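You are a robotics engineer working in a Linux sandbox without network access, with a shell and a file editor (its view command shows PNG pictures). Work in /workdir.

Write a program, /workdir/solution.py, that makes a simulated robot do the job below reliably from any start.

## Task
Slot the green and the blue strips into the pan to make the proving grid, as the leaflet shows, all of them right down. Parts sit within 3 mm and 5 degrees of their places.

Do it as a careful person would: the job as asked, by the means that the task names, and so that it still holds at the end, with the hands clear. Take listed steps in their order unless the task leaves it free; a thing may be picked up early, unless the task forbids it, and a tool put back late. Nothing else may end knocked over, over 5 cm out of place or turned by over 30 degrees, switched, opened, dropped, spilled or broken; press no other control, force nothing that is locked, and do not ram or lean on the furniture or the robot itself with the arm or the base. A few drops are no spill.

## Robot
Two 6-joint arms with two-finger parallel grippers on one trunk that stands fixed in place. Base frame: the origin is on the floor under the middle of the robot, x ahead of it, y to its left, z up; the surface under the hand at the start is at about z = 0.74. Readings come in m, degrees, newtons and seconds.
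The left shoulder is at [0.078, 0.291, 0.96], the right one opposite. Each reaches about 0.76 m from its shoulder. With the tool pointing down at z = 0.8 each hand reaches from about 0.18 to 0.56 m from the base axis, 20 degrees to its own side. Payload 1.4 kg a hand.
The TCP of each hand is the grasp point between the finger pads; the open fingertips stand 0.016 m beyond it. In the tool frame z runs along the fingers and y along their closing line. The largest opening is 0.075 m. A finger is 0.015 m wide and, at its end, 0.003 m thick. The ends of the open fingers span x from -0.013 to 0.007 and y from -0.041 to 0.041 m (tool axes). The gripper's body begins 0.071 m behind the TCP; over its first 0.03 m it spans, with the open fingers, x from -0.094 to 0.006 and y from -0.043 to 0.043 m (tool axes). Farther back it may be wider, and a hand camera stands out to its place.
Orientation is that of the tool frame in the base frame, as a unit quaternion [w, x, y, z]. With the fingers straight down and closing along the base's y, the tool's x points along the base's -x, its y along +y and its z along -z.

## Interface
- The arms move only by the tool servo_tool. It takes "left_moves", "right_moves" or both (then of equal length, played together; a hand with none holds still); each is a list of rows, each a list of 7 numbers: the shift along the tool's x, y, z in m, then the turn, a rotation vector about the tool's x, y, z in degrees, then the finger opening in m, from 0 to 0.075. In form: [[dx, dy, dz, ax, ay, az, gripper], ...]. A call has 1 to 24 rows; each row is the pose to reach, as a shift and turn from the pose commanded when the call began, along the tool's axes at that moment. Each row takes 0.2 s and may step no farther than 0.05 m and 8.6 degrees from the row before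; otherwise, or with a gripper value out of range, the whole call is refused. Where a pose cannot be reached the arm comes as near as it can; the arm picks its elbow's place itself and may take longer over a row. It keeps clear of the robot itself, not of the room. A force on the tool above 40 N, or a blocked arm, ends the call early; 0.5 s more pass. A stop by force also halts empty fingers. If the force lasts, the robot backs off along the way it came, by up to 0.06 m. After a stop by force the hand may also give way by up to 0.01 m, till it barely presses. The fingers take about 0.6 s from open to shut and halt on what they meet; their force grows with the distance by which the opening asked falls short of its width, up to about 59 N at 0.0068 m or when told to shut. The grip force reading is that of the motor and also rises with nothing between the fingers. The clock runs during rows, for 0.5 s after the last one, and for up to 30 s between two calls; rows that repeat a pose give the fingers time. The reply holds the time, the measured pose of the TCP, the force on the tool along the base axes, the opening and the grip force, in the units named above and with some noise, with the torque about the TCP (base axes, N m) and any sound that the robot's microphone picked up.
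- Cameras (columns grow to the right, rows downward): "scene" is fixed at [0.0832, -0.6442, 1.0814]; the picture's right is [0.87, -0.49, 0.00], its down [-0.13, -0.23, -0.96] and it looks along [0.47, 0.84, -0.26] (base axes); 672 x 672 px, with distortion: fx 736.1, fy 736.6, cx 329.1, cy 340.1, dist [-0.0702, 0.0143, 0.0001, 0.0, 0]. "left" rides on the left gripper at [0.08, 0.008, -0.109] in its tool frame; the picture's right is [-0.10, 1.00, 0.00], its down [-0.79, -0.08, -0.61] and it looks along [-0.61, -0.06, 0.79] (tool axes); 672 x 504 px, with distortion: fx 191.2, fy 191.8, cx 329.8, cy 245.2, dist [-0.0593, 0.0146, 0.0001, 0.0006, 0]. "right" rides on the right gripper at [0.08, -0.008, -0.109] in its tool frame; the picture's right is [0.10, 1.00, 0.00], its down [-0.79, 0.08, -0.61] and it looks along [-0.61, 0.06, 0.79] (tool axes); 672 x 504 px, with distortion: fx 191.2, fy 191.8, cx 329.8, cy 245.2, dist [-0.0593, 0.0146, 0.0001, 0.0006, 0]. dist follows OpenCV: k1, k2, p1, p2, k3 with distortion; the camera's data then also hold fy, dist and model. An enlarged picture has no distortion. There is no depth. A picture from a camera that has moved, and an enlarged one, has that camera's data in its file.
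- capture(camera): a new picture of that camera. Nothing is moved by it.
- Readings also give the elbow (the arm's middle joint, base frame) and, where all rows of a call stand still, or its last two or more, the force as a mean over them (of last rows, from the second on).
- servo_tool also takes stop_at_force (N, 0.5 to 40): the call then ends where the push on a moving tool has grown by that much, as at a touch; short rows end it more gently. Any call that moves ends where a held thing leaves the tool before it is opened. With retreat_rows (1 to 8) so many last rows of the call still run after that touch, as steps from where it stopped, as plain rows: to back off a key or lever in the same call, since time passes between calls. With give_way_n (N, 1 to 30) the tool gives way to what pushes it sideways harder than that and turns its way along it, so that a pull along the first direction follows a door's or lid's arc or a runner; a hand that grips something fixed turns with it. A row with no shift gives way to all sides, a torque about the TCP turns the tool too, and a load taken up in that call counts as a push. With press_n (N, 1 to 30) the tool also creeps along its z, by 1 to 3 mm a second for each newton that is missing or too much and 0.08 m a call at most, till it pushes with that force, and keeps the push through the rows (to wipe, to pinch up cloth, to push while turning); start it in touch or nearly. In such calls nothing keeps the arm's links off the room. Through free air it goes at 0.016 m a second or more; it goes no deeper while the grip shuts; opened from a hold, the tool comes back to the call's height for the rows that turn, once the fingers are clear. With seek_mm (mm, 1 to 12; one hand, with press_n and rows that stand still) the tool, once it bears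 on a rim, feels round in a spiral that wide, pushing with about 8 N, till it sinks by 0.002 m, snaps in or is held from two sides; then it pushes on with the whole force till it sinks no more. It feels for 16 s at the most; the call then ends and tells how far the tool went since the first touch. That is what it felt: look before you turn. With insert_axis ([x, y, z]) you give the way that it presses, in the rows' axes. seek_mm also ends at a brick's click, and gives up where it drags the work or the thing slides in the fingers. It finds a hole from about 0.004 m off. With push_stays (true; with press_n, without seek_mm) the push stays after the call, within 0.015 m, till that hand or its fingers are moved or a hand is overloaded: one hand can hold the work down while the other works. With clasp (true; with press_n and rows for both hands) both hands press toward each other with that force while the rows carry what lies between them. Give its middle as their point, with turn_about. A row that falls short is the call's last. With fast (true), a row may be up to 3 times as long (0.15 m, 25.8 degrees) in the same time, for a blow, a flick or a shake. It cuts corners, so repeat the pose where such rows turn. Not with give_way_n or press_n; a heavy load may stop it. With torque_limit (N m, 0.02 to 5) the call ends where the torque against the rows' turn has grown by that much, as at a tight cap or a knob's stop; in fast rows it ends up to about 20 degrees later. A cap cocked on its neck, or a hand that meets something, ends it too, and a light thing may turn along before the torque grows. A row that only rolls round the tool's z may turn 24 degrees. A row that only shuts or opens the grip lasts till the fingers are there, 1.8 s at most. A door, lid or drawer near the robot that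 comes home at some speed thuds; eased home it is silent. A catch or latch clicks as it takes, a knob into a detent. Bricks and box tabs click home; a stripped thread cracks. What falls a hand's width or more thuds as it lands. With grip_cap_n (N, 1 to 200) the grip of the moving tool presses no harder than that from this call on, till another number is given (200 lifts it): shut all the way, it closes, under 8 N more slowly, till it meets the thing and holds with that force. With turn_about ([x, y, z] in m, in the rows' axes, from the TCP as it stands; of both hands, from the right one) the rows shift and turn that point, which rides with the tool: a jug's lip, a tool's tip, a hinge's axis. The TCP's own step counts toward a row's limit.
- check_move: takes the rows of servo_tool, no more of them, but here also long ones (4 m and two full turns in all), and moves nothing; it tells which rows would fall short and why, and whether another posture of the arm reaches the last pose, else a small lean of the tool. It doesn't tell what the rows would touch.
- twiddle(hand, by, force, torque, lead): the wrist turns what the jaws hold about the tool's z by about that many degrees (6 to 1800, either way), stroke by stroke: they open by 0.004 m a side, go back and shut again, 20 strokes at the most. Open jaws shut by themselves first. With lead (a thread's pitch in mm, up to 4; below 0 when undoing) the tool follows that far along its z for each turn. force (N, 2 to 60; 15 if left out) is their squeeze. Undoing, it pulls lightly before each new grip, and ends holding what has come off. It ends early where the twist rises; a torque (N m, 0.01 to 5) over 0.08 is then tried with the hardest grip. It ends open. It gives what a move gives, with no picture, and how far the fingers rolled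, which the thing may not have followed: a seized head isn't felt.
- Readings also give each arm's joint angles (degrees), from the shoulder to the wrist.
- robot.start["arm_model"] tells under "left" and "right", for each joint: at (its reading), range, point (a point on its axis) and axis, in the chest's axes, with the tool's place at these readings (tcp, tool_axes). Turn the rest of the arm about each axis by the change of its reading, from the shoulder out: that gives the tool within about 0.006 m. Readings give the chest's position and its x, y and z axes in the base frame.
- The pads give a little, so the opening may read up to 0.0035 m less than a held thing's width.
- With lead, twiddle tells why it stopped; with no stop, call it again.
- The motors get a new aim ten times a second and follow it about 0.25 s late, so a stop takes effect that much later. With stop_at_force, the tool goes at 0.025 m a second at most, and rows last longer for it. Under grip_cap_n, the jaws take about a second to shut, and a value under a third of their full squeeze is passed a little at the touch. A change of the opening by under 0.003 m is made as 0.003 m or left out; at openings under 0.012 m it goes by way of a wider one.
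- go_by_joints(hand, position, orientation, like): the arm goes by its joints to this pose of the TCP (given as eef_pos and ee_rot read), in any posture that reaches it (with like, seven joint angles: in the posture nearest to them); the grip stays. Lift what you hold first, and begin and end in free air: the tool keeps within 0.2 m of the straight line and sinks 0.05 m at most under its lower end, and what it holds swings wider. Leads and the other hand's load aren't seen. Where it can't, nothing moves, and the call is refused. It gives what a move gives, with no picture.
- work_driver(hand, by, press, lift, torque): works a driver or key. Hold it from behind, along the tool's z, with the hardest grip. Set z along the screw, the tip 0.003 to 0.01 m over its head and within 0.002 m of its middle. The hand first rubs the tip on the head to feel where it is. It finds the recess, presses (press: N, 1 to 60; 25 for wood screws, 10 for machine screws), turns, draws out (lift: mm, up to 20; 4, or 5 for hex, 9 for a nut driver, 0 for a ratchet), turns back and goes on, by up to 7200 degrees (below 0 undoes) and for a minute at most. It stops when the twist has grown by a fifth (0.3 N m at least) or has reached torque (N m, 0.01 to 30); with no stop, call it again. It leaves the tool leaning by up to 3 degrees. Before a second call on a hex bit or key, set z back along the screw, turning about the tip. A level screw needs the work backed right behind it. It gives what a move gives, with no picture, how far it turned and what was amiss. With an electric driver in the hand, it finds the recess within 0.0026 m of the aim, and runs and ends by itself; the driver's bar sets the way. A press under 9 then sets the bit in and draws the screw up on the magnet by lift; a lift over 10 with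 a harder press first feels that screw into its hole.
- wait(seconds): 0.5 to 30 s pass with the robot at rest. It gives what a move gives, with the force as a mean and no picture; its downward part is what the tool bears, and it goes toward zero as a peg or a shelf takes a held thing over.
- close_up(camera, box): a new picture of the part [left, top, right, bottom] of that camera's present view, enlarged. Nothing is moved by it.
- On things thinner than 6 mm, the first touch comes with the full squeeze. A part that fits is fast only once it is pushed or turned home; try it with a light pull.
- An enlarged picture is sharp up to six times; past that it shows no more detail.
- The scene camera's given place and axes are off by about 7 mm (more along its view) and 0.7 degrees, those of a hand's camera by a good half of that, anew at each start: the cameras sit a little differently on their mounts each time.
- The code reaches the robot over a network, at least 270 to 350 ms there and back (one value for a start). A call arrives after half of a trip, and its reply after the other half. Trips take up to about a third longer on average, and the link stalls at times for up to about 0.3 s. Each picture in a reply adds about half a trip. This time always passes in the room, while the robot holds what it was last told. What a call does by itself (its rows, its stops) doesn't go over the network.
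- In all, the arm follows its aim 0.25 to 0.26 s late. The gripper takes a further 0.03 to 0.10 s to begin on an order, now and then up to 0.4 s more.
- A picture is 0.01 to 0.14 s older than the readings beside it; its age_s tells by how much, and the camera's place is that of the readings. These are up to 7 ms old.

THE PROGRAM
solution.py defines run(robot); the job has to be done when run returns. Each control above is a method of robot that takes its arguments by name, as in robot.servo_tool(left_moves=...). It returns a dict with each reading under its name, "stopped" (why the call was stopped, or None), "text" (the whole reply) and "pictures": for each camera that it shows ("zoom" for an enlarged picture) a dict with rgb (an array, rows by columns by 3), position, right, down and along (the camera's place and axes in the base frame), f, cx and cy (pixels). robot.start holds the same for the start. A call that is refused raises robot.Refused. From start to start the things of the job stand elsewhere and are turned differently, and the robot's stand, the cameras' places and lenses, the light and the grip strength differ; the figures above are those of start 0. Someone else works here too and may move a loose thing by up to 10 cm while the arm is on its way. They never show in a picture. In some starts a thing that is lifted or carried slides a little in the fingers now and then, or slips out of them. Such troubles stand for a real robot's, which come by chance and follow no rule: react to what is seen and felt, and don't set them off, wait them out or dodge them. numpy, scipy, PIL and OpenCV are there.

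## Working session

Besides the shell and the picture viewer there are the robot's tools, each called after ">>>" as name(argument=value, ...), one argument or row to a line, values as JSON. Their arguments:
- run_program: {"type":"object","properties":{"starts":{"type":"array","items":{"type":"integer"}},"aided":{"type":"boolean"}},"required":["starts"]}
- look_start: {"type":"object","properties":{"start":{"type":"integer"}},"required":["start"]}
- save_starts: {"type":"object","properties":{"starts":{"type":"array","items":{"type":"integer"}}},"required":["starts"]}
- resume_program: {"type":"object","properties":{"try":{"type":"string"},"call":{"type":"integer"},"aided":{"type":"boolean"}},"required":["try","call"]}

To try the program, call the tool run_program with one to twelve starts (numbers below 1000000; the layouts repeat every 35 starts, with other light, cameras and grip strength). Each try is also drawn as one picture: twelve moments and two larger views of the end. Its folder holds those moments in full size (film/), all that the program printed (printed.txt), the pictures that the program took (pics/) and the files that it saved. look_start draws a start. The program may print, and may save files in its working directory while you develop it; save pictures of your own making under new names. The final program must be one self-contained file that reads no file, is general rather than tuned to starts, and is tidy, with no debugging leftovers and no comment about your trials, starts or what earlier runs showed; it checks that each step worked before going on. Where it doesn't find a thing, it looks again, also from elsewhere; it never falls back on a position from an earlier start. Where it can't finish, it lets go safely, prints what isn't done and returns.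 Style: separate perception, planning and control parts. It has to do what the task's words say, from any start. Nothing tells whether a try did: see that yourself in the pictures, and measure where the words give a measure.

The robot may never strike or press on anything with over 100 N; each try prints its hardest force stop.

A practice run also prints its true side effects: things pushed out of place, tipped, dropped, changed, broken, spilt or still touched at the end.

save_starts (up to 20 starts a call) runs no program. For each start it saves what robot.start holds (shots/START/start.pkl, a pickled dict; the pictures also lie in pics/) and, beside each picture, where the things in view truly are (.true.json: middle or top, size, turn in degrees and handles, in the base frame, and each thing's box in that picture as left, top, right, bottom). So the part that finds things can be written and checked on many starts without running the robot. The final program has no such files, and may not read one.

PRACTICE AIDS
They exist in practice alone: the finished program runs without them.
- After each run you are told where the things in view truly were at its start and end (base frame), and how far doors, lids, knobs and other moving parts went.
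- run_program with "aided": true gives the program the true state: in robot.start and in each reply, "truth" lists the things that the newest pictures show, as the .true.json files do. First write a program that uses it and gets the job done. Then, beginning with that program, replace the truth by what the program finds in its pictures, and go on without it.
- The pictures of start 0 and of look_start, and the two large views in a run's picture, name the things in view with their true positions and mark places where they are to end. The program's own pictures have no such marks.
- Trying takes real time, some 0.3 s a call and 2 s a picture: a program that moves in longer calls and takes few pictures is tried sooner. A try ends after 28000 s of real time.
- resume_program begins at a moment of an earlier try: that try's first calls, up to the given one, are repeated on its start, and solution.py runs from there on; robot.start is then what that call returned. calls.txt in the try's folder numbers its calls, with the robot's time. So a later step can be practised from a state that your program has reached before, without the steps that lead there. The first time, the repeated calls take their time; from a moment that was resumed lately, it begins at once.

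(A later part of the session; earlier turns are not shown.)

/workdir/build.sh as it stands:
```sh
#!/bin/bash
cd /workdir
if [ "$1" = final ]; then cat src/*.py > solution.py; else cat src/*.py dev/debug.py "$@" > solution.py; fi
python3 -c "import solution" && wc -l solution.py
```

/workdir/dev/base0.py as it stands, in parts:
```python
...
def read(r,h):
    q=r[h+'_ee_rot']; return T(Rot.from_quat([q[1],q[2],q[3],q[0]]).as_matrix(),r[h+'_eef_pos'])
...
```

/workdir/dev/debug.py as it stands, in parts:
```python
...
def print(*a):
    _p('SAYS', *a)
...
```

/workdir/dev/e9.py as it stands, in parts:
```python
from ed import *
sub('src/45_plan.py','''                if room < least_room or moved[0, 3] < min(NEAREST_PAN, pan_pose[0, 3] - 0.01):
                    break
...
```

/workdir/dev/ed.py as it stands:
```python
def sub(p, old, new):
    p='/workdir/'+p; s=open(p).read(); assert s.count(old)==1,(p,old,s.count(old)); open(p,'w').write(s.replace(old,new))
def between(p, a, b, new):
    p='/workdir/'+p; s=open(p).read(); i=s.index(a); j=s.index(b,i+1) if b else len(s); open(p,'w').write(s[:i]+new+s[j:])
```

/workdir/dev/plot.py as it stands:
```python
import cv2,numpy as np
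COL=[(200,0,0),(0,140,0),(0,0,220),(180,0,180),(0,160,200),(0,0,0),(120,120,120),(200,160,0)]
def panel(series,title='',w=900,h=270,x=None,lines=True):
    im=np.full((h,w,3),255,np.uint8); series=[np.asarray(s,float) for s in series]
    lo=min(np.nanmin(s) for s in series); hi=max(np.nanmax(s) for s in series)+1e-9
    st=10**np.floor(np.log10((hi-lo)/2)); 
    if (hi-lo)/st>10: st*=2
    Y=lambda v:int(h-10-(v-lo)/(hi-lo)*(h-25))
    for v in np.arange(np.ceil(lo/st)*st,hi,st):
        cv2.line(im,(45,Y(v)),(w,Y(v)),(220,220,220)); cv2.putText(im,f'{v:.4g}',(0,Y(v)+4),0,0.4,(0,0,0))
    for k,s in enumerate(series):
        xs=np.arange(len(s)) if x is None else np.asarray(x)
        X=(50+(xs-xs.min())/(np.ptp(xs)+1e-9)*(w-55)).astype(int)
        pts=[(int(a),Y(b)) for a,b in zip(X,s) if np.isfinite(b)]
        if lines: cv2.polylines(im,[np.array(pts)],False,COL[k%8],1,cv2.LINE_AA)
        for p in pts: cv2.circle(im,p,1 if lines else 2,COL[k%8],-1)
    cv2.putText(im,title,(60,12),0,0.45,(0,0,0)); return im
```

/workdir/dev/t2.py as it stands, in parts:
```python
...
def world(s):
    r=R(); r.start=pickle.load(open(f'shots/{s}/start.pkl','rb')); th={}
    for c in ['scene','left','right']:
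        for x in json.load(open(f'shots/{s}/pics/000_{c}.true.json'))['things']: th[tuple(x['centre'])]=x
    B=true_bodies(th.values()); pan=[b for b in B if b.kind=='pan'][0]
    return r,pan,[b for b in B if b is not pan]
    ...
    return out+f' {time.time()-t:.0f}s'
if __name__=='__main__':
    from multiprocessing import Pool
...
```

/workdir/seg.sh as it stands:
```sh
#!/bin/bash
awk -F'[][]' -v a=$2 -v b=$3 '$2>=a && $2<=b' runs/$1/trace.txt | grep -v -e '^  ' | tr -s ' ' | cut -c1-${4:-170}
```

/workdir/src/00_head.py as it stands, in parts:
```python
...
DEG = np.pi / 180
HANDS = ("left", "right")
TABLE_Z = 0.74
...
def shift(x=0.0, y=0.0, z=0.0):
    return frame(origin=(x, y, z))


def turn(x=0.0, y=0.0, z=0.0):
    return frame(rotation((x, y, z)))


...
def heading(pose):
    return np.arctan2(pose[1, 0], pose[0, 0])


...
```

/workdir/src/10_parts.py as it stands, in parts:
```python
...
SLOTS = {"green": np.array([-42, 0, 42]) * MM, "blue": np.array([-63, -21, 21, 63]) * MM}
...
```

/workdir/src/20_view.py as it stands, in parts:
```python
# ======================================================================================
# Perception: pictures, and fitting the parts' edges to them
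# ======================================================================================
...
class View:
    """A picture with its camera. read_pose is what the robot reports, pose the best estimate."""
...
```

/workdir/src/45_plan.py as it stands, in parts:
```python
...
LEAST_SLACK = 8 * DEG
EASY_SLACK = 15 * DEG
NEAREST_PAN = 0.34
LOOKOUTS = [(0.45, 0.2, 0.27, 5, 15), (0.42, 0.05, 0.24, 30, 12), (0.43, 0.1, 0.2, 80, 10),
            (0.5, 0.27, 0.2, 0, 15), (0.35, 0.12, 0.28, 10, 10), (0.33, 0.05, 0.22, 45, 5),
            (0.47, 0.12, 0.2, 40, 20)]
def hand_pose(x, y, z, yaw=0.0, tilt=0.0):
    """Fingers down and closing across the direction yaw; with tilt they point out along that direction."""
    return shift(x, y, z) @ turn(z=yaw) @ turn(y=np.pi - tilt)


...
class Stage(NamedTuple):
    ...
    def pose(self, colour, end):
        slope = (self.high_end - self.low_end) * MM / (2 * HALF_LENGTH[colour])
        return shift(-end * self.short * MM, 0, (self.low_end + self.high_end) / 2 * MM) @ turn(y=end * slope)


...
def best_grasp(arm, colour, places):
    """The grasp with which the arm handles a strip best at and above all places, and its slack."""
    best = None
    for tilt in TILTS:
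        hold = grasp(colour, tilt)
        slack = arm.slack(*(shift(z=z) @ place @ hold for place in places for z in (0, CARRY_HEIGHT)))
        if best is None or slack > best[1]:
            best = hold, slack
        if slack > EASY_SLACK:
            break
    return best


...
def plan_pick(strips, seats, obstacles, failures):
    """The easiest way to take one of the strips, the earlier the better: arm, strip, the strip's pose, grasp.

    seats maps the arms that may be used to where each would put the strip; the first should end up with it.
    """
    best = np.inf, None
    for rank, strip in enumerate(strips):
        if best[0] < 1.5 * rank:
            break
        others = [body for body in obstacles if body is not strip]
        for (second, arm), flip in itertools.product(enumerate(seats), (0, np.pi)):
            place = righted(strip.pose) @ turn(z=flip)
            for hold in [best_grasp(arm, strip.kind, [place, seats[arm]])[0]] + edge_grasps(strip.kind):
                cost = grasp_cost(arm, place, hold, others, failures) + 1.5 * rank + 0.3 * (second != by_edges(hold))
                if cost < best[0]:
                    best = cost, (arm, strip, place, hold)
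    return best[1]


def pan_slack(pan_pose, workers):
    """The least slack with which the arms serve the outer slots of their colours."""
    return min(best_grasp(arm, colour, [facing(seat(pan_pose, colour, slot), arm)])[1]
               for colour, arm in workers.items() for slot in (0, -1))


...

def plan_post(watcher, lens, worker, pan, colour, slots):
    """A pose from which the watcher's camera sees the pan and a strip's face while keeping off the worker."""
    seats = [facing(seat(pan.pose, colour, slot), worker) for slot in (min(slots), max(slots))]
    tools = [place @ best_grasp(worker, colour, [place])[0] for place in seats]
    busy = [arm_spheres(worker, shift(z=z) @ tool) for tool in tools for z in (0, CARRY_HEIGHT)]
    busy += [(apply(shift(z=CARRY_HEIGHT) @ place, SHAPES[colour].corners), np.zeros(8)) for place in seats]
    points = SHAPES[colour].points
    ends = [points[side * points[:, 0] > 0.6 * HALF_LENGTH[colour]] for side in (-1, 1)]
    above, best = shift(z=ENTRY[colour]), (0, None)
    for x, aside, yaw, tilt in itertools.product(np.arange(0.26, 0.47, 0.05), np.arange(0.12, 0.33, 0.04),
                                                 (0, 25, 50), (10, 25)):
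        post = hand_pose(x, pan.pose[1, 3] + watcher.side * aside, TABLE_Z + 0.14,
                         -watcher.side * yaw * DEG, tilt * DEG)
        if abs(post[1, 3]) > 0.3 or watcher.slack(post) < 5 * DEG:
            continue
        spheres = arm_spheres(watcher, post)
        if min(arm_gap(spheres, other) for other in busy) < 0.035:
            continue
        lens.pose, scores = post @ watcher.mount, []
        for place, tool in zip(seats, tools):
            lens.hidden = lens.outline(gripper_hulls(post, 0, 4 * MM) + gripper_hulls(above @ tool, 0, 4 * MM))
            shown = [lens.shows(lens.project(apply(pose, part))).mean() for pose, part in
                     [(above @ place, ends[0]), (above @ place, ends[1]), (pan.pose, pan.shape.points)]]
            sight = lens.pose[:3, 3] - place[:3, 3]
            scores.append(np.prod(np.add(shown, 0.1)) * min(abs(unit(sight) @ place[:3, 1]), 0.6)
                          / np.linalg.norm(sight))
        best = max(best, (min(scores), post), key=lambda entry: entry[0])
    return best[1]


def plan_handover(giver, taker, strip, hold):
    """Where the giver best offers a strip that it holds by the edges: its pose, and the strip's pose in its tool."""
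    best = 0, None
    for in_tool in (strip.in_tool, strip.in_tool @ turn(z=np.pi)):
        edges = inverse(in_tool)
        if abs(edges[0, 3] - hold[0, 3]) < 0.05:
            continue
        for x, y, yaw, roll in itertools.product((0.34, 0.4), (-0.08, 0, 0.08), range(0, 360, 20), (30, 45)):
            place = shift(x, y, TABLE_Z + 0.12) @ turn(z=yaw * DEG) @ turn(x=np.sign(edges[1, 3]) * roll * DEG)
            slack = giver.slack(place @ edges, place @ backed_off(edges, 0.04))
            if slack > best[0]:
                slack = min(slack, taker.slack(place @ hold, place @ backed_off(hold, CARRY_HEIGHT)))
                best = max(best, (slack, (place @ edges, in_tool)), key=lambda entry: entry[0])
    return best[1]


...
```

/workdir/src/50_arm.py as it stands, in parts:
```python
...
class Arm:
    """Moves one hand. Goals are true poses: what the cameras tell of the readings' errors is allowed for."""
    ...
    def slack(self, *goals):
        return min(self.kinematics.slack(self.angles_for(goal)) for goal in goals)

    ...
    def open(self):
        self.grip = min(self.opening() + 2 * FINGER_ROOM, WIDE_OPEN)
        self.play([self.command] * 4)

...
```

```bash
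cd /workdir && ./seg.sh 021_start3 210 300 130 | grep -v WATCH | cut -c1-130 | head -40; echo; ./seg.sh 021_start6 146 156; ./seg.sh 021_start6 280 298;  ./seg.sh 021_start15 305 322
```

```text
[212] fit View panx1 sup 0.89 sc 0.63 n 921 moved [-0. -0.5 0.6 0.3 0.3 0.2] f=191 0.3s
[212] fit FIND_PAN [374. 69.8 740. ] ypr [80.7 0. 0. ]
[213] fit Strip bluex1 sup 0.60 sc 0.35 n 1514 moved [-0.4 0.1 -0. 0.6 -0. -0.1] f=191 0.8s
[213] fit Strip bluex1 sup 0.66 sc 0.38 n 1254 moved [ 0.1 -0.1 -0.3 -0.1 0.1 -0.2] f=191 0.8s
[213] fit Strip bluex1 sup 0.64 sc 0.38 n 1147 moved [-0.4 -0. 0.2 0.1 0.1 -0. ] f=191 0.8s
[213] fit Strip bluex1 sup 0.52 sc 0.35 n 1203 moved [0.6 0. 0.1 0. 0.1 0. ] f=191 0.8s
[213] fit Strip greenx1 sup 0.75 sc 0.45 n 1958 moved [ -0.1 -4. 39.2 -171.7 0.1 -0.6] f=191 1.8s
[213] SURVEY 7 left dq [-0.9 0.4 0.8 3.6 0.4 -2.9] right dq [-0.6 -0.2 0.8 1.5 -4.1 1. ]
[213] pan [373.9 70.1 740. ] ypr [80.6 0. 0. ] 
[213] blue [ 528.5 -100.6 745.4] ypr [1. 0.9 1.4] 
[213] blue [ 529.8 -136.4 742.9] ypr [-179.2 -0.2 -0.2] 
[213] blue [ 530.1 -172.6 742.9] ypr [0.9 0.5 0.1] 
[213] blue [ 530.5 -208.7 743.5] ypr [-179.1 -0.1 0.1] 
[213] green [456.9 209.4 759.9] ypr [144.4 -7.1 97. ] astray 
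[213] seated ['g0', 'g1'] worst [0. 0. 0.]
[215] TAKE left [-53. -14. 20.] ypr [180. 0. 90.] tool [427.8 256.7 777.8] ypr [ 144.4 -7.1 -173. ]
[219] fit View panx2 sup 0.85 sc 0.58 n 1048 moved [ 1.1 2. 0.1 -0.7 0.2 0. ] f=425 0.1s
[219] fit Strip greenx1 sup 0.88 sc 0.47 n 278 moved [ 0.1 -0.5 -0.2 -0.7 -0.3 -0.3] f=425 0.0s
[219] fit residue left [-3.1 1.4 -2.2 -0.1 -0.7 -0.1]
[222] PICKED green [456.9 209.4 759.9] ypr [144.4 -7.1 97. ] opening 0.0389 46.1
[227] fit Strip greenx1 sup 0.77 sc 0.43 n 249 moved [ 0.3 1.6 -0.8 1.9 1. -0.5] f=439 0.1s
[229] TAKE right [-5.4 0. 34. ] ypr [180. 10. 180.] tool [347.1 -15.9 886.5] ypr [-145. 8.7 149.1]
[233] fit View greenx1 sup 0.62 sc 0.25 n 134 moved [ 0.9 1.6 -4.5 0.5 0.1 -0. ] f=317 0.3s
[233] fit Strip greenx1 sup 0.62 sc 0.25 n 134 moved [ 0.1 0. -0.1 0. -0.1 -0. ] f=317 0.0s
[233] fit residue right [ 2.6 0.8 -3.9 0. 0.5 -0.1]
[236] PICKED green [340.1 0.8 857.2] ypr [40.1 -0.1 30.5] opening 0.0034 51.2
[240] POST [260. 270.1 880. ] ypr [180. 25. 180.]
[248] fit View panx3 sup 0.72 sc 0.44 n 717 moved [ 0.5 0.4 2.7 -0.3 -0.4 -0. ] f=487 0.8s
[248] fit residue left [-2.5 -0.6 1.5 0.3 -0.2 0.2]
[249] fit View panx3 sup 0.82 sc 0.54 n 1325 moved [ 2.2 -6.5 4.4 -0. -0. 0.1] f=279 0.4s
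[249] fit residue right [5.3 2.7 3.6 0. 0.5 0. ]
[249] fit Strip greenx1 sup 0.89 sc 0.45 n 382 moved [ 0.8 -0.1 -0.5 -0.4 -0.1 -0.3] f=487 0.0s
[252] fit View panx3 sup 0.81 sc 0.48 n 691 moved [ 0.3 0.1 0.3 0. -0.1 0. ] f=485 0.2s
[252] fit residue left [-2.7 -0.5 1.7 0.4 -0.2 0.3]
[253] fit View panx3 sup 0.82 sc 0.56 n 1367 moved [ 0.6 0.4 0.7 -0. 0. -0. ] f=278 0.2s
[253] fit residue right [4.5 3.3 3.9 0. 0.5 0. ]
[253] fit Strip greenx1 sup 0.90 sc 0.45 n 363 moved [-0. -0.1 0. -0. -0. -0.1] f=485 0.0s
[255] fit View panx3 sup 0.79 sc 0.48 n 727 moved [-0.1 -0. -0. -0. 0. -0. ] f=485 0.3s
[255] fit residue left [-2.7 -0.6 1.7 0.4 -0.2 0.2]
[256] fit View panx3 sup 0.82 sc 0.56 n 1354 moved [ 0.4 -0.1 0.1 -0.1 -0. -0. ] f=258 0.2s

[146] fit View panx2 sup 0.85 sc 0.52 n 666 moved [ 0. 0. -0. -0. 0. -0.] f=407 0.1s
[146] fit residue right [-1. -0.3 1.5 -0. -0. -0.2]
[147] fit View panx2 sup 0.81 sc 0.54 n 1113 moved [ 0.3 -0.8 -0.8 0.2 0.3 -0.2] f=258 0.2s
[147] fit residue left [ 0.9 0.8 1.1 0.1 0.7 -0.3]
[147] fit Strip greenx1 sup 0.82 sc 0.39 n 349 moved [ 0. -0. 0.1 -0. -0. 0. ] f=407 0.0s
[147] WATCH green x 0.5 y [0.1 0.2] z [12.2 9. ] tool [-5.5 0.3 35.8] ypr [ 179.7 9.9 -179.3] F [0.3, 1.1, -0.5]
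[152] fit View panx2 sup 0.84 sc 0.52 n 844 moved [ 0. -0.2 -0.1 -0. -0. 0. ] f=407 0.1s
[152] fit residue right [-0.9 -0.3 1.5 -0.1 -0. -0.2]
[153] fit View panx2 sup 0.88 sc 0.58 n 1132 moved [-0.5 0.4 0.6 -0.3 -0.2 0.1] f=329 0.1s
[153] fit residue left [-0.2 -0.4 1. 0.2 0.4 -0.1]
[153] fit Strip greenx1 sup 0.60 sc 0.31 n 524 moved [ 1.9 -1.6 1.5 -0.8 -1. -0.2] f=407 1.8s
[153] WATCH green x 0.7 y [-0.1 -0.2] z [-0.4 3.1] tool None F [-1.2, 1.1, -1.4]
[153] SAYS Looking again: the green strip is not right down
[282] fit View panx3 sup 0.85 sc 0.47 n 1026 moved [ 0.2 -0. 0.1 0. -0. -0. ] f=540 0.2s
[282] fit residue left [-0.6 -0.4 -2. -0. -0.2 -0.5]
[283] fit View panx3 sup 0.79 sc 0.51 n 1382 moved [ 0.5 0.7 1.1 -0.1 0.1 -0. ] f=314 0.3s
[283] fit residue right [ 1.1 1.3 0.3 -0.2 0.1 -0.4]
[283] fit Strip greenx1 sup 0.71 sc 0.34 n 507 moved [ 1.5 0.4 0.1 -0.4 -0.1 0. ] f=540 0.2s
[283] WATCH green x 0.0 y [-0.2 -0.1] z [0.2 0.2] tool None F [0.1, 0.3, -1.3]
[283] SEATED green 2
[283] POST [460. 274.8 880. ] ypr [ 155. 10. -180.]
[287] take right [-26.4 0. 34. ] ypr [180. 10. 180.] tool [ 459.2 -115.5 781. ] ypr [ 179.1 9.2 -180. ]
[291] fit View panx5 sup 0.77 sc 0.49 n 1327 moved [ 1.4 -1. -0.1 -0.2 0.2 -0.3] f=232 0.2s
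[291] fit Strip bluex1 sup 0.62 sc 0.28 n 149 moved [-0.1 -0.5 -0.2 -0.1 0.1 0.2] f=232 0.0s
[291] fit residue right [ 0.6 1.8 0.3 0. -0.2 -0.3]
[294] PICKED blue [ 485.2 -115.1 746.7] ypr [179.1 -0.8 -1.6] opening 0.0031 49.8
[297] STOPPED stopped in row 1 (right hand): the held thing left the tool; the commanded pose is now the measured one
[297] SAYS Looking again: the right hand was stopped: stopped in row 1 (right hand): the held thing left the tool; the commanded pose is now the measured one
[306] fit View panx1 sup 0.81 sc 0.56 n 699 moved [-0. 0.2 -0.1 0.1 -0. -0.1] f=191 0.9s
[306] fit FIND_PAN [365.6 56.5 740. ] ypr [84. -0. -0.]
[310] fit View panx1 sup 0.89 sc 0.62 n 713 moved [ 0. 0. -0. -0.1 -0.1 -0.1] f=191 0.3s
[310] fit FIND_PAN [365.5 56.2 740. ] ypr [84.1 -0. 0. ]
[311] fit Strip bluex1 sup 0.67 sc 0.39 n 1399 moved [ 0.9 -0.7 3.2 -0.3 -0.6 -0. ] f=191 0.5s
[311] fit Strip bluex1 sup 0.59 sc 0.41 n 1178 moved [-0.2 0.1 -0.5 0.3 -0.2 -0.1] f=191 0.7s
[311] fit Strip bluex1 sup 0.68 sc 0.43 n 1749 moved [ 0.9 0.4 38.5 -174.5 2. -2.2] f=191 1.5s
[311] SURVEY 7 left dq [ 1. -0.3 0.4 -1.6 -0.4 -1. ] right dq [-1.4 1. -0.3 2.8 0.1 0.9]
[311] pan [365.9 56.6 740. ] ypr [84.1 -0. 0. ] 
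[311] blue [ 532.6 -190.2 745.9] ypr [178.6 -1. -0.7] 
[311] blue [ 532.7 -227.1 742.4] ypr [178.5 -0.5 0.1] 
[311] blue [481.9 -65.1 766.5] ypr [ -7.8 16.3 -87.5] astray 
[311] seated ['g0', 'g1', 'g2', 'b3'] worst [0. 0. 0.]
[313] TAKE right [-84.2 -14. 20. ] ypr [165. 0. 90.] tool [408.5 -35.5 804.4] ypr [171.6 -1.3 177.6]
[317] fit View panx2 sup 0.81 sc 0.55 n 815 moved [ 0.2 3.4 0.2 0.1 -0.3 -0.1] f=309 0.0s
[317] fit Strip bluex1 sup 0.92 sc 0.43 n 223 moved [-0.3 0.4 -0.4 -0.7 -0.6 -0.8] f=309 0.0s
[317] fit residue right [-2.7 -0.3 -1.9 0.3 0. 0.1]
[320] PICKED blue [481.9 -65.1 766.5] ypr [ -7.8 16.3 -87.5] opening 0.0387 53.5
[321] STOPPED stopped in row 9 (right hand): the held thing left the tool; the commanded pose is now the measured one
[321] SAYS Looking again: the right hand was stopped: stopped in row 9 (right hand): the held thing left the tool; the commanded pose is now the measured one
```

View /workdir/runs/021_start3/film.png

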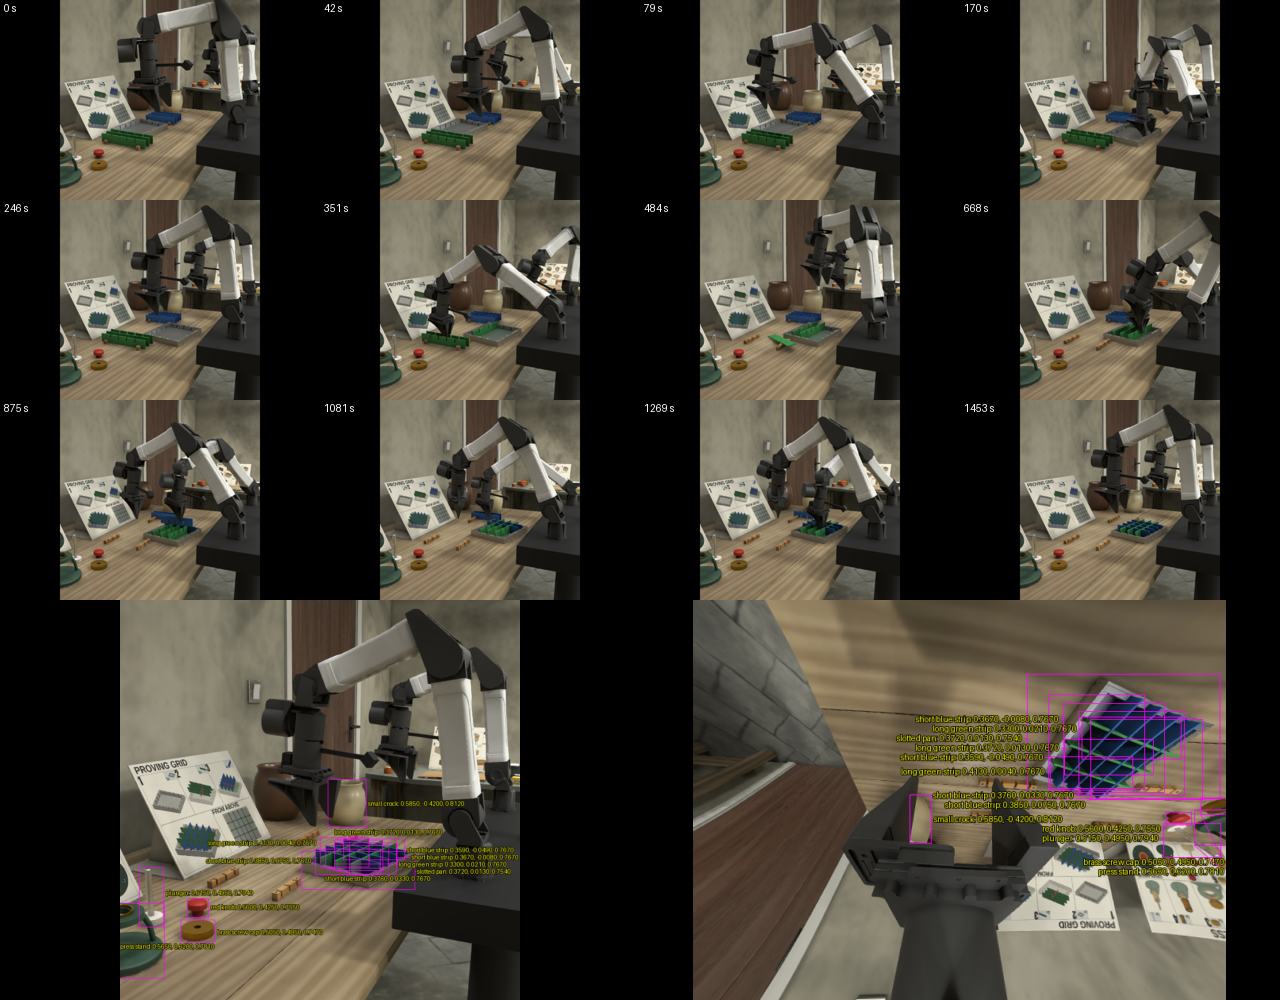

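```bash
cd /workdir/dev && cat > e11.py <<'E'
from ed import *
sub('src/45_plan.py','''    for x, aside, yaw, tilt in itertools.product(np.arange(0.26, 0.47, 0.05), np.arange(0.12, 0.33, 0.04),
                                                 (0, 25, 50), (10, 25)):
        post = hand_pose(x, pan.pose[1, 3] + watcher.side * aside, TABLE_Z + 0.14,
                         -watcher.side * yaw * DEG, tilt * DEG)
        if abs(post[1, 3]) > 0.3 or watcher.slack(post) < 5 * DEG:
            continue
''','''    farthest = min(watcher.side * pan.pose[1, 3] + 0.32, FREE_SIDEWAYS[watcher.hand])
    for x, y, yaw, tilt in itertools.product(np.arange(0.26, 0.47, 0.05), farthest - np.arange(0, 0.21, 0.04),
                                             (0, 25, 50), (10, 25)):
        post = hand_pose(x, watcher.side * y, TABLE_Z + 0.14, -watcher.side * yaw * DEG, tilt * DEG)
        if watcher.side * (post - pan.pose)[1, 3] < 0.11 or watcher.slack(post) < 5 * DEG:
            continue
''')
sub('src/45_plan.py','NEAREST_PAN = 0.34\n','NEAREST_PAN = 0.34\nFREE_SIDEWAYS = {"left": 0.38, "right": 0.3}\n')
E
python3 e11.py; cd ..
cat > dev/t7.py <<'E'
from t2 import *
import lib,inspect,re
src=open('/workdir/src/45_plan.py').read(); i=src.index('def plan_post'); j=src.index('def plan_handover')
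exec(src[i:j].replace('return best[1]','return best'),lib.__dict__)
def one(s):
    r,pan,B=world(0); arms=[Arm(r,h) for h in HANDS]; rng=np.random.default_rng(s); t=time.time()
    colour=['green','blue'][s%2]; w=arms[s%2 if s%8<6 else 1-s%2]; o=arms[w is arms[0]]
    while True:
        pan.pose=shift(rng.uniform(.33,.48),rng.uniform(-.04,.15),TABLE_Z)@turn(z=(rng.uniform(-22,22)+90*rng.integers(2))*DEG)
        if pan_slack(pan.pose,{colour:w})>LEAST_SLACK: break
    sc,p=lib.plan_post(o,View(r.start['pictures'][o.hand]),w,pan,colour,range(len(SLOTS[colour])))
    return sc,f'{colour} {w.hand} pan {(pan.pose[:2,3]*1000).round()} {heading(pan.pose)/DEG:.0f} score {sc:.2f} post {None if p is None else (p[:2,3]*1000).round()} {time.time()-t:.0f}s'
if __name__=='__main__':
    from multiprocessing import Pool
    R=sorted(Pool(2).map(one,range(240))); print('\n'.join(r[1] for r in R[:14]+R[14::30]))
E
OMP_NUM_THREADS=1 timeout 550 python3 dev/t7.py
```

```text
blue right pan [335. -24.] 12 score 0.28 post [260. 176.] 1s
blue right pan [360.  16.] 20 score 0.39 post [260. 176.] 1s
blue right pan [345. 108.] 13 score 0.45 post [260. 300.] 1s
blue right pan [333. 139.] 13 score 0.46 post [260. 300.] 1s
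blue right pan [395.   0.] 18 score 0.59 post [260. 200.] 1s
green right pan [357.  10.] 109 score 0.60 post [460. 330.] 1s
blue right pan [398.  10.] 18 score 0.62 post [260. 210.] 1s
blue right pan [381.  47.] 19 score 0.65 post [260. 207.] 1s
blue left pan [414.  60.] -19 score 0.75 post [ 260. -140.] 1s
blue right pan [378.  34.] 13 score 0.83 post [260. 194.] 1s
blue left pan [405.  62.] -16 score 0.87 post [ 260. -138.] 1s
blue left pan [431.  75.] -19 score 0.89 post [ 260. -125.] 1s
blue right pan [342. 140.] 5 score 0.93 post [260. 340.] 0s
blue left pan [412. 125.] -15 score 0.95 post [260. -75.] 1s
blue right pan [395.  -4.] 13 score 0.98 post [260. 196.] 1s
blue right pan [427.  51.] 0 score 1.66 post [310. 251.] 1s
blue left pan [377.   3.] 76 score 1.86 post [ 460. -220.] 0s
green right pan [385.  -2.] -18 score 1.90 post [410. 238.] 1s
blue right pan [337.  58.] 84 score 1.93 post [460. 258.] 1s
blue right pan [346.  87.] 104 score 1.95 post [460. 260.] 0s
green right pan [382.  93.] -3 score 1.98 post [460. 300.] 1s
green left pan [466. -12.] 109 score 2.02 post [ 410. -220.] 0s
```

```bash
cd /workdir && ./build.sh
```

```text
1706 solution.py
```

>>> run_program(
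  starts=[11,23,27,28,29,30,31,32,33,34,36,57],
)

```text
start 11: the program ran to its end; ended at 1058 s after 413 calls; force stops 0; side effects: none; picture: runs/022_start11/film.png
truly, at the start (base frame, m): slotted pan middle [0.48, 0.064, 0.754], turned -88.0 degrees; long green strip middle [0.49, 0.21, 0.764], turned 0.0 degrees; long green strip middle [0.49, 0.246, 0.764], turned 0.0 degrees; long green strip middle [0.49, 0.282, 0.764], turned 0.0 degrees; short blue strip middle [0.49, -0.11, 0.764], turned 0.0 degrees; short blue strip middle [0.49, -0.146, 0.764], turned 0.0 degrees; short blue strip middle [0.49, -0.182, 0.764], turned 0.0 degrees; short blue strip middle [0.49, -0.218, 0.764], turned 0.0 degrees; small crock middle [0.535, -0.42, 0.812], turned 180.0 degrees; red knob middle [0.51, 0.425, 0.755], turned -90.0 degrees
truly, at the end (base frame, m): slotted pan middle [0.362, 0.056, 0.754], turned -88.0 degrees; long green strip middle [0.404, 0.057, 0.767], turned -88.0 degrees; long green strip middle [0.362, 0.056, 0.767], turned -88.0 degrees; long green strip middle [0.32, 0.054, 0.767], turned -88.0 degrees; short blue strip middle [0.364, -0.007, 0.767], turned 2.0 degrees; short blue strip middle [0.359, 0.119, 0.767], turned 2.0 degrees; short blue strip middle [0.362, 0.035, 0.767], turned 2.0 degrees; short blue strip middle [0.361, 0.077, 0.767], turned 2.0 degrees; small crock middle [0.535, -0.42, 0.812], turned 180.0 degrees; red knob middle [0.51, 0.425, 0.755], turned -90.0 degrees; brass screw cap middle [0.455, 0.495, 0.747], turned -90.0 degrees; plunger middle [0.565, 0.495, 0.794], turned -90.0 degrees; press stand middle [0.515, 0.62, 0.781], turned -90.0 degrees
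[236] the right hand was stopped:  6 (right hand): the held thing left

start 23: the program ran to its end; ended at 704 s after 291 calls; force stops 0; side effects: none; picture: runs/022_start23/film.png
truly, at the start (base frame, m): slotted pan middle [0.439, 0.051, 0.754], turned 175.0 degrees; long green strip middle [0.49, 0.21, 0.764], turned 0.0 degrees; long green strip middle [0.49, 0.246, 0.764], turned 0.0 degrees; long green strip middle [0.49, 0.282, 0.764], turned 0.0 degrees; short blue strip middle [0.49, -0.11, 0.764], turned 0.0 degrees; short blue strip middle [0.49, -0.146, 0.764], turned 0.0 degrees; short blue strip middle [0.49, -0.182, 0.764], turned 0.0 degrees; short blue strip middle [0.49, -0.218, 0.764], turned 0.0 degrees; small crock middle [0.535, -0.42, 0.812], turned 180.0 degrees
truly, at the end (base frame, m): slotted pan middle [0.439, 0.051, 0.754], turned 175.0 degrees; long green strip middle [0.443, 0.093, 0.767], turned -5.0 degrees; long green strip middle [0.439, 0.051, 0.767], turned -5.0 degrees; long green strip middle [0.436, 0.009, 0.767], turned -5.0 degrees; short blue strip middle [0.502, 0.046, 0.767], turned 85.0 degrees; short blue strip middle [0.46, 0.049, 0.767], turned 85.0 degrees; short blue strip middle [0.418, 0.053, 0.767], turned 85.0 degrees; short blue strip middle [0.377, 0.056, 0.767], turned 85.0 degrees; small crock middle [0.535, -0.42, 0.812], turned 180.0 degrees; red knob middle [0.51, 0.425, 0.755], turned -90.0 degrees; brass screw cap middle [0.455, 0.495, 0.747], turned -90.0 degrees; plunger middle [0.565, 0.495, 0.794], turned -90.0 degrees; press stand middle [0.515, 0.62, 0.781], turned -90.0 degrees

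start 27: the program ran to its end; ended at 876 s after 367 calls; force stops 0; side effects: none; picture: runs/022_start27/film.png
truly, at the start (base frame, m): slotted pan middle [0.472, 0.05, 0.754], turned -101.0 degrees; long green strip middle [0.49, 0.21, 0.764], turned 0.0 degrees; long green strip middle [0.49, 0.246, 0.764], turned 0.0 degrees; long green strip middle [0.49, 0.282, 0.764], turned 0.0 degrees; short blue strip middle [0.49, -0.11, 0.764], turned 0.0 degrees; short blue strip middle [0.49, -0.146, 0.764], turned 0.0 degrees; short blue strip middle [0.49, -0.182, 0.764], turned 0.0 degrees; short blue strip middle [0.49, -0.218, 0.764], turned 0.0 degrees; small crock middle [0.535, -0.42, 0.812], turned 180.0 degrees; red knob middle [0.51, 0.425, 0.755], turned -90.0 degrees; proving grid leaflet middle [0.739, 0.14, 0.873], turned -97.0 degrees; brass screw cap middle [0.455, 0.495, 0.747], turned -90.0 degrees
truly, at the end (base frame, m): slotted pan middle [0.357, 0.065, 0.754], turned -100.0 degrees; long green strip middle [0.398, 0.058, 0.767], turned -100.0 degrees; long green strip middle [0.357, 0.065, 0.767], turned -100.0 degrees; long green strip middle [0.316, 0.072, 0.767], turned -100.0 degrees; short blue strip middle [0.346, 0.003, 0.767], turned -10.0 degrees; short blue strip middle [0.353, 0.045, 0.767], turned -10.0 degrees; short blue strip middle [0.361, 0.086, 0.767], turned -10.0 degrees; short blue strip middle [0.368, 0.127, 0.767], turned -10.0 degrees; small crock middle [0.535, -0.42, 0.812], turned 180.0 degrees; red knob middle [0.51, 0.425, 0.755], turned -90.0 degrees; brass screw cap middle [0.455, 0.495, 0.747], turned -90.0 degrees; plunger middle [0.565, 0.495, 0.794], turned -90.0 degrees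; press stand middle [0.515, 0.62, 0.781], turned -90.0 degrees; proving grid leaflet middle [0.739, 0.14, 0.873], turned -97.0 degrees

start 28: the program ran to its end; ended at 711 s after 300 calls; force stops 0; side effects: none; picture: runs/022_start28/film.png
truly, at the start (base frame, m): slotted pan middle [0.415, 0.055, 0.754], turned 173.0 degrees; long green strip middle [0.49, 0.21, 0.764], turned 0.0 degrees; long green strip middle [0.49, 0.246, 0.764], turned 0.0 degrees; long green strip middle [0.49, 0.282, 0.764], turned 0.0 degrees; short blue strip middle [0.49, -0.11, 0.764], turned 0.0 degrees; short blue strip middle [0.49, -0.146, 0.764], turned 0.0 degrees; short blue strip middle [0.49, -0.182, 0.764], turned 0.0 degrees; short blue strip middle [0.49, -0.218, 0.764], turned 0.0 degrees; small crock middle [0.535, -0.42, 0.812], turned 180.0 degrees; red knob middle [0.51, 0.425, 0.755], turned -90.0 degrees
truly, at the end (base frame, m): slotted pan middle [0.415, 0.055, 0.754], turned 173.0 degrees; long green strip middle [0.421, 0.096, 0.767], turned -7.0 degrees; long green strip middle [0.416, 0.055, 0.767], turned -7.0 degrees; long green strip middle [0.41, 0.013, 0.767], turned -7.0 degrees; short blue strip middle [0.478, 0.047, 0.767], turned 83.0 degrees; short blue strip middle [0.436, 0.052, 0.767], turned 83.0 degrees; short blue strip middle [0.395, 0.058, 0.767], turned 83.0 degrees; short blue strip middle [0.353, 0.063, 0.767], turned 83.0 degrees; small crock middle [0.535, -0.42, 0.812], turned 180.0 degrees; red knob middle [0.51, 0.425, 0.755], turned -90.0 degrees; brass screw cap middle [0.455, 0.495, 0.747], turned -90.0 degrees; plunger middle [0.565, 0.495, 0.794], turned -90.0 degrees; press stand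 middle [0.515, 0.62, 0.781], turned -90.0 degrees

start 29: the program ran to its end; ended at 732 s after 303 calls; force stops 0; side effects: none; picture: runs/022_start29/film.png
truly, at the start (base frame, m): slotted pan middle [0.394, 0.058, 0.754], turned 105.0 degrees; long green strip middle [0.49, 0.21, 0.764], turned 0.0 degrees; long green strip middle [0.49, 0.246, 0.764], turned 0.0 degrees; long green strip middle [0.49, 0.282, 0.764], turned 0.0 degrees; short blue strip middle [0.49, -0.11, 0.764], turned 0.0 degrees; short blue strip middle [0.49, -0.146, 0.764], turned 0.0 degrees; short blue strip middle [0.49, -0.182, 0.764], turned 0.0 degrees; short blue strip middle [0.49, -0.218, 0.764], turned 0.0 degrees; small crock middle [0.535, -0.42, 0.812], turned 180.0 degrees; brass screw cap middle [0.455, 0.495, 0.747], turned -90.0 degrees; red knob middle [0.51, 0.425, 0.755], turned -90.0 degrees; press stand middle [0.515, 0.62, 0.781], turned -90.0 degrees; plunger middle [0.565, 0.495, 0.794], turned -90.0 degrees; brass noodle die middle [0.455, 0.745, 0.745], turned -90.0 degrees
truly, at the end (base frame, m): slotted pan middle [0.394, 0.058, 0.754], turned 105.0 degrees; long green strip middle [0.435, 0.068, 0.767], turned -75.0 degrees; long green strip middle [0.394, 0.058, 0.767], turned -75.0 degrees; long green strip middle [0.354, 0.047, 0.767], turned -75.0 degrees; short blue strip middle [0.41, -0.003, 0.767], turned 15.0 degrees; short blue strip middle [0.4, 0.037, 0.767], turned 15.0 degrees; short blue strip middle [0.389, 0.078, 0.767], turned 15.0 degrees; short blue strip middle [0.378, 0.119, 0.767], turned 15.0 degrees; small crock middle [0.535, -0.42, 0.812], turned 180.0 degrees; red knob middle [0.51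, 0.425, 0.755], turned -90.0 degrees; brass screw cap middle [0.455, 0.495, 0.747], turned -90.0 degrees; plunger middle [0.565, 0.495, 0.794], turned -90.0 degrees; press stand middle [0.515, 0.62, 0.781], turned -90.0 degrees

start 30: the program ran to its end; ended at 805 s after 335 calls; force stops 0; side effects: none; picture: runs/022_start30/film.png
truly, at the start (base frame, m): slotted pan middle [0.408, 0.055, 0.754], turned 173.0 degrees; long green strip middle [0.49, 0.21, 0.764], turned 0.0 degrees; long green strip middle [0.49, 0.246, 0.764], turned 0.0 degrees; long green strip middle [0.49, 0.282, 0.764], turned 0.0 degrees; short blue strip middle [0.49, -0.11, 0.764], turned 0.0 degrees; short blue strip middle [0.49, -0.146, 0.764], turned 0.0 degrees; short blue strip middle [0.49, -0.182, 0.764], turned 0.0 degrees; short blue strip middle [0.49, -0.218, 0.764], turned 0.0 degrees; small crock middle [0.535, -0.42, 0.812], turned 180.0 degrees; red knob middle [0.51, 0.425, 0.755], turned -90.0 degrees
truly, at the end (base frame, m): slotted pan middle [0.408, 0.055, 0.754], turned 173.0 degrees; long green strip middle [0.413, 0.097, 0.767], turned -8.0 degrees; long green strip middle [0.408, 0.055, 0.767], turned -7.0 degrees; long green strip middle [0.403, 0.014, 0.767], turned -7.0 degrees; short blue strip middle [0.471, 0.047, 0.767], turned 83.0 degrees; short blue strip middle [0.429, 0.053, 0.767], turned 83.0 degrees; short blue strip middle [0.387, 0.058, 0.767], turned 83.0 degrees; short blue strip middle [0.345, 0.063, 0.767], turned 83.0 degrees; small crock middle [0.535, -0.42, 0.812], turned 180.0 degrees; red knob middle [0.51, 0.425, 0.755], turned -90.0 degrees; brass screw cap middle [0.455, 0.495, 0.747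], turned -90.0 degrees; plunger middle [0.565, 0.495, 0.794], turned -90.0 degrees; press stand middle [0.515, 0.62, 0.781], turned -90.0 degrees

start 31: the program ran to its end; ended at 742 s after 313 calls; force stops 0; side effects: none; picture: runs/022_start31/film.png
truly, at the start (base frame, m): slotted pan middle [0.384, 0.076, 0.754], turned -178.0 degrees; long green strip middle [0.49, 0.21, 0.764], turned 0.0 degrees; long green strip middle [0.49, 0.246, 0.764], turned 0.0 degrees; long green strip middle [0.49, 0.282, 0.764], turned 0.0 degrees; short blue strip middle [0.49, -0.11, 0.764], turned 0.0 degrees; short blue strip middle [0.49, -0.146, 0.764], turned 0.0 degrees; short blue strip middle [0.49, -0.182, 0.764], turned 0.0 degrees; short blue strip middle [0.49, -0.218, 0.764], turned 0.0 degrees; small crock middle [0.535, -0.42, 0.812], turned 180.0 degrees; red knob middle [0.51, 0.425, 0.755], turned -90.0 degrees
truly, at the end (base frame, m): slotted pan middle [0.384, 0.076, 0.754], turned -178.0 degrees; long green strip middle [0.383, 0.118, 0.767], turned 1.0 degrees; long green strip middle [0.384, 0.076, 0.767], turned 2.0 degrees; long green strip middle [0.385, 0.034, 0.767], turned 1.0 degrees; short blue strip middle [0.447, 0.078, 0.767], turned 92.0 degrees; short blue strip middle [0.405, 0.076, 0.767], turned 92.0 degrees; short blue strip middle [0.363, 0.075, 0.767], turned 91.0 degrees; short blue strip middle [0.321, 0.074, 0.767], turned 92.0 degrees; small crock middle [0.535, -0.42, 0.812], turned 180.0 degrees; red knob middle [0.51, 0.425, 0.755], turned -90.0 degrees; brass screw cap middle [0.455, 0.495, 0.747], turned -90.0 degrees; plunger middle [0.565, 0.495, 0.794], turned -90.0 degrees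; press stand middle [0.515, 0.62, 0.781], turned -90.0 degrees

start 32: the program ran to its end; ended at 893 s after 363 calls; force stops 0; side effects: none; picture: runs/022_start32/film.png
truly, at the start (base frame, m): slotted pan middle [0.511, 0.05, 0.754], turned -99.0 degrees; long green strip middle [0.49, 0.21, 0.764], turned 0.0 degrees; long green strip middle [0.49, 0.246, 0.764], turned 0.0 degrees; long green strip middle [0.49, 0.282, 0.764], turned 0.0 degrees; short blue strip middle [0.49, -0.11, 0.764], turned 0.0 degrees; short blue strip middle [0.49, -0.146, 0.764], turned 0.0 degrees; short blue strip middle [0.49, -0.182, 0.764], turned 0.0 degrees; short blue strip middle [0.49, -0.218, 0.764], turned 0.0 degrees; brass screw cap middle [0.455, 0.495, 0.747], turned -90.0 degrees; small crock middle [0.535, -0.42, 0.812], turned -180.0 degrees; red knob middle [0.51, 0.425, 0.755], turned -90.0 degrees; press stand middle [0.515, 0.62, 0.781], turned -90.0 degrees; plunger middle [0.565, 0.495, 0.794], turned -90.0 degrees; brass noodle die middle [0.455, 0.745, 0.745], turned -90.0 degrees
truly, at the end (base frame, m): slotted pan middle [0.372, 0.065, 0.754], turned -99.0 degrees; long green strip middle [0.414, 0.058, 0.767], turned -99.0 degrees; long green strip middle [0.372, 0.064, 0.767], turned -99.0 degrees; long green strip middle [0.331, 0.071, 0.767], turned -99.0 degrees; short blue strip middle [0.363, 0.002, 0.767], turned -9.0 degrees; short blue strip middle [0.369, 0.044, 0.767], turned -9.0 degrees; short blue strip middle [0.376, 0.085, 0.767], turned -9.0 degrees; short blue strip middle [0.382, 0.127, 0.767], turned -9.0 degrees; small crock middle [0.535, -0.42, 0.812], turned -180.0 degrees; red knob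 middle [0.51, 0.425, 0.755], turned -90.0 degrees; brass screw cap middle [0.455, 0.495, 0.747], turned -90.0 degrees; plunger middle [0.565, 0.495, 0.794], turned -90.0 degrees; press stand middle [0.515, 0.62, 0.781], turned -90.0 degrees

start 33: the program ran to its end; ended at 973 s after 388 calls; force stops 0; side effects: none; picture: runs/022_start33/film.png
truly, at the start (base frame, m): slotted pan middle [0.479, 0.044, 0.754], turned 176.0 degrees; long green strip middle [0.49, 0.21, 0.764], turned 0.0 degrees; long green strip middle [0.49, 0.246, 0.764], turned 0.0 degrees; long green strip middle [0.49, 0.282, 0.764], turned 0.0 degrees; short blue strip middle [0.49, -0.11, 0.764], turned 0.0 degrees; short blue strip middle [0.49, -0.146, 0.764], turned 0.0 degrees; short blue strip middle [0.49, -0.182, 0.764], turned 0.0 degrees; short blue strip middle [0.49, -0.218, 0.764], turned 0.0 degrees; small crock middle [0.535, -0.42, 0.812], turned 180.0 degrees; red knob middle [0.51, 0.425, 0.755], turned -90.0 degrees; brass screw cap middle [0.455, 0.495, 0.747], turned -90.0 degrees; plunger middle [0.565, 0.495, 0.794], turned -90.0 degrees
truly, at the end (base frame, m): slotted pan middle [0.402, 0.049, 0.754], turned 177.0 degrees; long green strip middle [0.405, 0.091, 0.767], turned -3.0 degrees; long green strip middle [0.403, 0.049, 0.767], turned -3.0 degrees; long green strip middle [0.4, 0.007, 0.767], turned -3.0 degrees; short blue strip middle [0.465, 0.046, 0.767], turned 87.0 degrees; short blue strip middle [0.423, 0.048, 0.767], turned 87.0 degrees; short blue strip middle [0.381, 0.05, 0.767], turned 87.0 degrees; short blue strip middle [0.339, 0.052, 0.767], turned 87.0 degrees; small crock middle [0.535, -0.42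, 0.812], turned 180.0 degrees; red knob middle [0.51, 0.425, 0.755], turned -90.0 degrees; brass screw cap middle [0.455, 0.495, 0.747], turned -90.0 degrees; plunger middle [0.565, 0.495, 0.794], turned -90.0 degrees; press stand middle [0.515, 0.62, 0.781], turned -90.0 degrees
[100] the left hand was stopped:  4 (left hand): the held thing left t

start 34: the program ran to its end; ended at 980 s after 383 calls; force stops 0; side effects: none; picture: runs/022_start34/film.png
truly, at the start (base frame, m): slotted pan middle [0.454, 0.111, 0.754], turned -1.0 degrees; long green strip middle [0.54, 0.26, 0.764], turned 0.0 degrees; long green strip middle [0.54, 0.296, 0.764], turned 0.0 degrees; long green strip middle [0.54, 0.332, 0.764], turned 0.0 degrees; short blue strip middle [0.54, -0.06, 0.764], turned 0.0 degrees; short blue strip middle [0.54, -0.096, 0.764], turned 0.0 degrees; short blue strip middle [0.54, -0.132, 0.764], turned 0.0 degrees; short blue strip middle [0.54, -0.168, 0.764], turned 0.0 degrees; brass screw cap middle [0.505, 0.545, 0.747], turned -90.0 degrees; red knob middle [0.56, 0.475, 0.755], turned -90.0 degrees; press stand middle [0.565, 0.67, 0.781], turned -90.0 degrees
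truly, at the end (base frame, m): slotted pan middle [0.391, 0.082, 0.754], turned 0.0 degrees; long green strip middle [0.391, 0.124, 0.767], turned 0.0 degrees; long green strip middle [0.391, 0.082, 0.767], turned 0.0 degrees; long green strip middle [0.391, 0.04, 0.767], turned 0.0 degrees; short blue strip middle [0.454, 0.082, 0.767], turned 90.0 degrees; short blue strip middle [0.412, 0.082, 0.767], turned 90.0 degrees; short blue strip middle [0.37, 0.082, 0.767], turned 90.0 degrees; short blue strip middle [0.328, 0.082, 0.767], turned 90.0 degrees; small crock middle [0.585, -0.37, 0.812], turned 180.0 degrees; red knob middle [0.56, 0.475, 0.755], turned -90.0 degrees; brass screw cap middle [0.505, 0.545, 0.747], turned -90.0 degrees; plunger middle [0.615, 0.545, 0.794], turned -90.0 degrees
[40] the pan is not where it was

start 36: the program ran to its end; ended at 907 s after 375 calls; force stops 0; side effects: none; picture: runs/022_start36/film.png
truly, at the start (base frame, m): slotted pan middle [0.513, 0.043, 0.754], turned 78.0 degrees; long green strip middle [0.49, 0.21, 0.764], turned 0.0 degrees; long green strip middle [0.49, 0.246, 0.764], turned 0.0 degrees; long green strip middle [0.49, 0.282, 0.764], turned 0.0 degrees; short blue strip middle [0.49, -0.11, 0.764], turned 0.0 degrees; short blue strip middle [0.49, -0.146, 0.764], turned 0.0 degrees; short blue strip middle [0.49, -0.182, 0.764], turned 0.0 degrees; short blue strip middle [0.49, -0.218, 0.764], turned 0.0 degrees; small crock middle [0.535, -0.42, 0.812], turned 180.0 degrees; red knob middle [0.51, 0.425, 0.755], turned -90.0 degrees; brass screw cap middle [0.455, 0.495, 0.747], turned -90.0 degrees; plunger middle [0.565, 0.495, 0.794], turned -90.0 degrees
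truly, at the end (base frame, m): slotted pan middle [0.359, 0.064, 0.754], turned 78.0 degrees; long green strip middle [0.401, 0.055, 0.767], turned -102.0 degrees; long green strip middle [0.359, 0.064, 0.767], turned -102.0 degrees; long green strip middle [0.318, 0.072, 0.767], turned -102.0 degrees; short blue strip middle [0.346, 0.003, 0.767], turned -12.0 degrees; short blue strip middle [0.355, 0.044, 0.767], turned -12.0 degrees; short blue strip middle [0.364, 0.085, 0.767], turned -12.0 degrees; short blue strip middle [0.373, 0.126, 0.767], turned -12.0 degrees; small crock middle [0.535, -0.42, 0.812], turned 180.0 degrees; red knob middle [0.51, 0.425, 0.755], turned -90.0 degrees; brass screw cap middle [0.455, 0.495, 0.747], turned -90.0 degrees; plunger middle [0.565, 0.495, 0.794], turned -90.0 degrees; press stand middle [0.515, 0.62, 0.781], turned -90.0 degrees

start 57: the program ran to its end; ended at 901 s after 370 calls; force stops 0; side effects: none; picture: runs/022_start57/film.png
truly, at the start (base frame, m): slotted pan middle [0.55, 0.012, 0.754], turned -174.0 degrees; long green strip middle [0.54, 0.21, 0.764], turned 0.0 degrees; long green strip middle [0.54, 0.246, 0.764], turned 0.0 degrees; long green strip middle [0.54, 0.282, 0.764], turned 0.0 degrees; short blue strip middle [0.54, -0.11, 0.764], turned 0.0 degrees; short blue strip middle [0.54, -0.146, 0.764], turned 0.0 degrees; short blue strip middle [0.54, -0.182, 0.764], turned 0.0 degrees; short blue strip middle [0.54, -0.218, 0.764], turned 0.0 degrees; brass screw cap middle [0.505, 0.495, 0.747], turned -90.0 degrees; small crock middle [0.585, -0.42, 0.812], turned 180.0 degrees; red knob middle [0.56, 0.425, 0.755], turned -90.0 degrees; press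 stand middle [0.565, 0.62, 0.781], turned -90.0 degrees; plunger middle [0.615, 0.495, 0.794], turned -90.0 degrees; brass noodle die middle [0.505, 0.745, 0.745], turned -90.0 degrees
truly, at the end (base frame, m): slotted pan middle [0.349, 0.004, 0.754], turned -174.0 degrees; long green strip middle [0.345, 0.046, 0.767], turned 6.0 degrees; long green strip middle [0.349, 0.004, 0.767], turned 6.0 degrees; long green strip middle [0.354, -0.038, 0.767], turned 6.0 degrees; short blue strip middle [0.412, 0.011, 0.767], turned 96.0 degrees; short blue strip middle [0.37, 0.006, 0.767], turned 96.0 degrees; short blue strip middle [0.328, 0.002, 0.767], turned 96.0 degrees; short blue strip middle [0.286, -0.003, 0.767], turned 96.0 degrees; small crock middle [0.585, -0.42, 0.812], turned 180.0 degrees; brass screw cap middle [0.505, 0.495, 0.747], turned -90.0 degrees; red knob middle [0.56, 0.425, 0.755], turned -90.0 degrees; plunger middle [0.615, 0.495, 0.794], turned -90.0 degrees; press stand middle [0.565, 0.62, 0.781], turned -90.0 degrees
```

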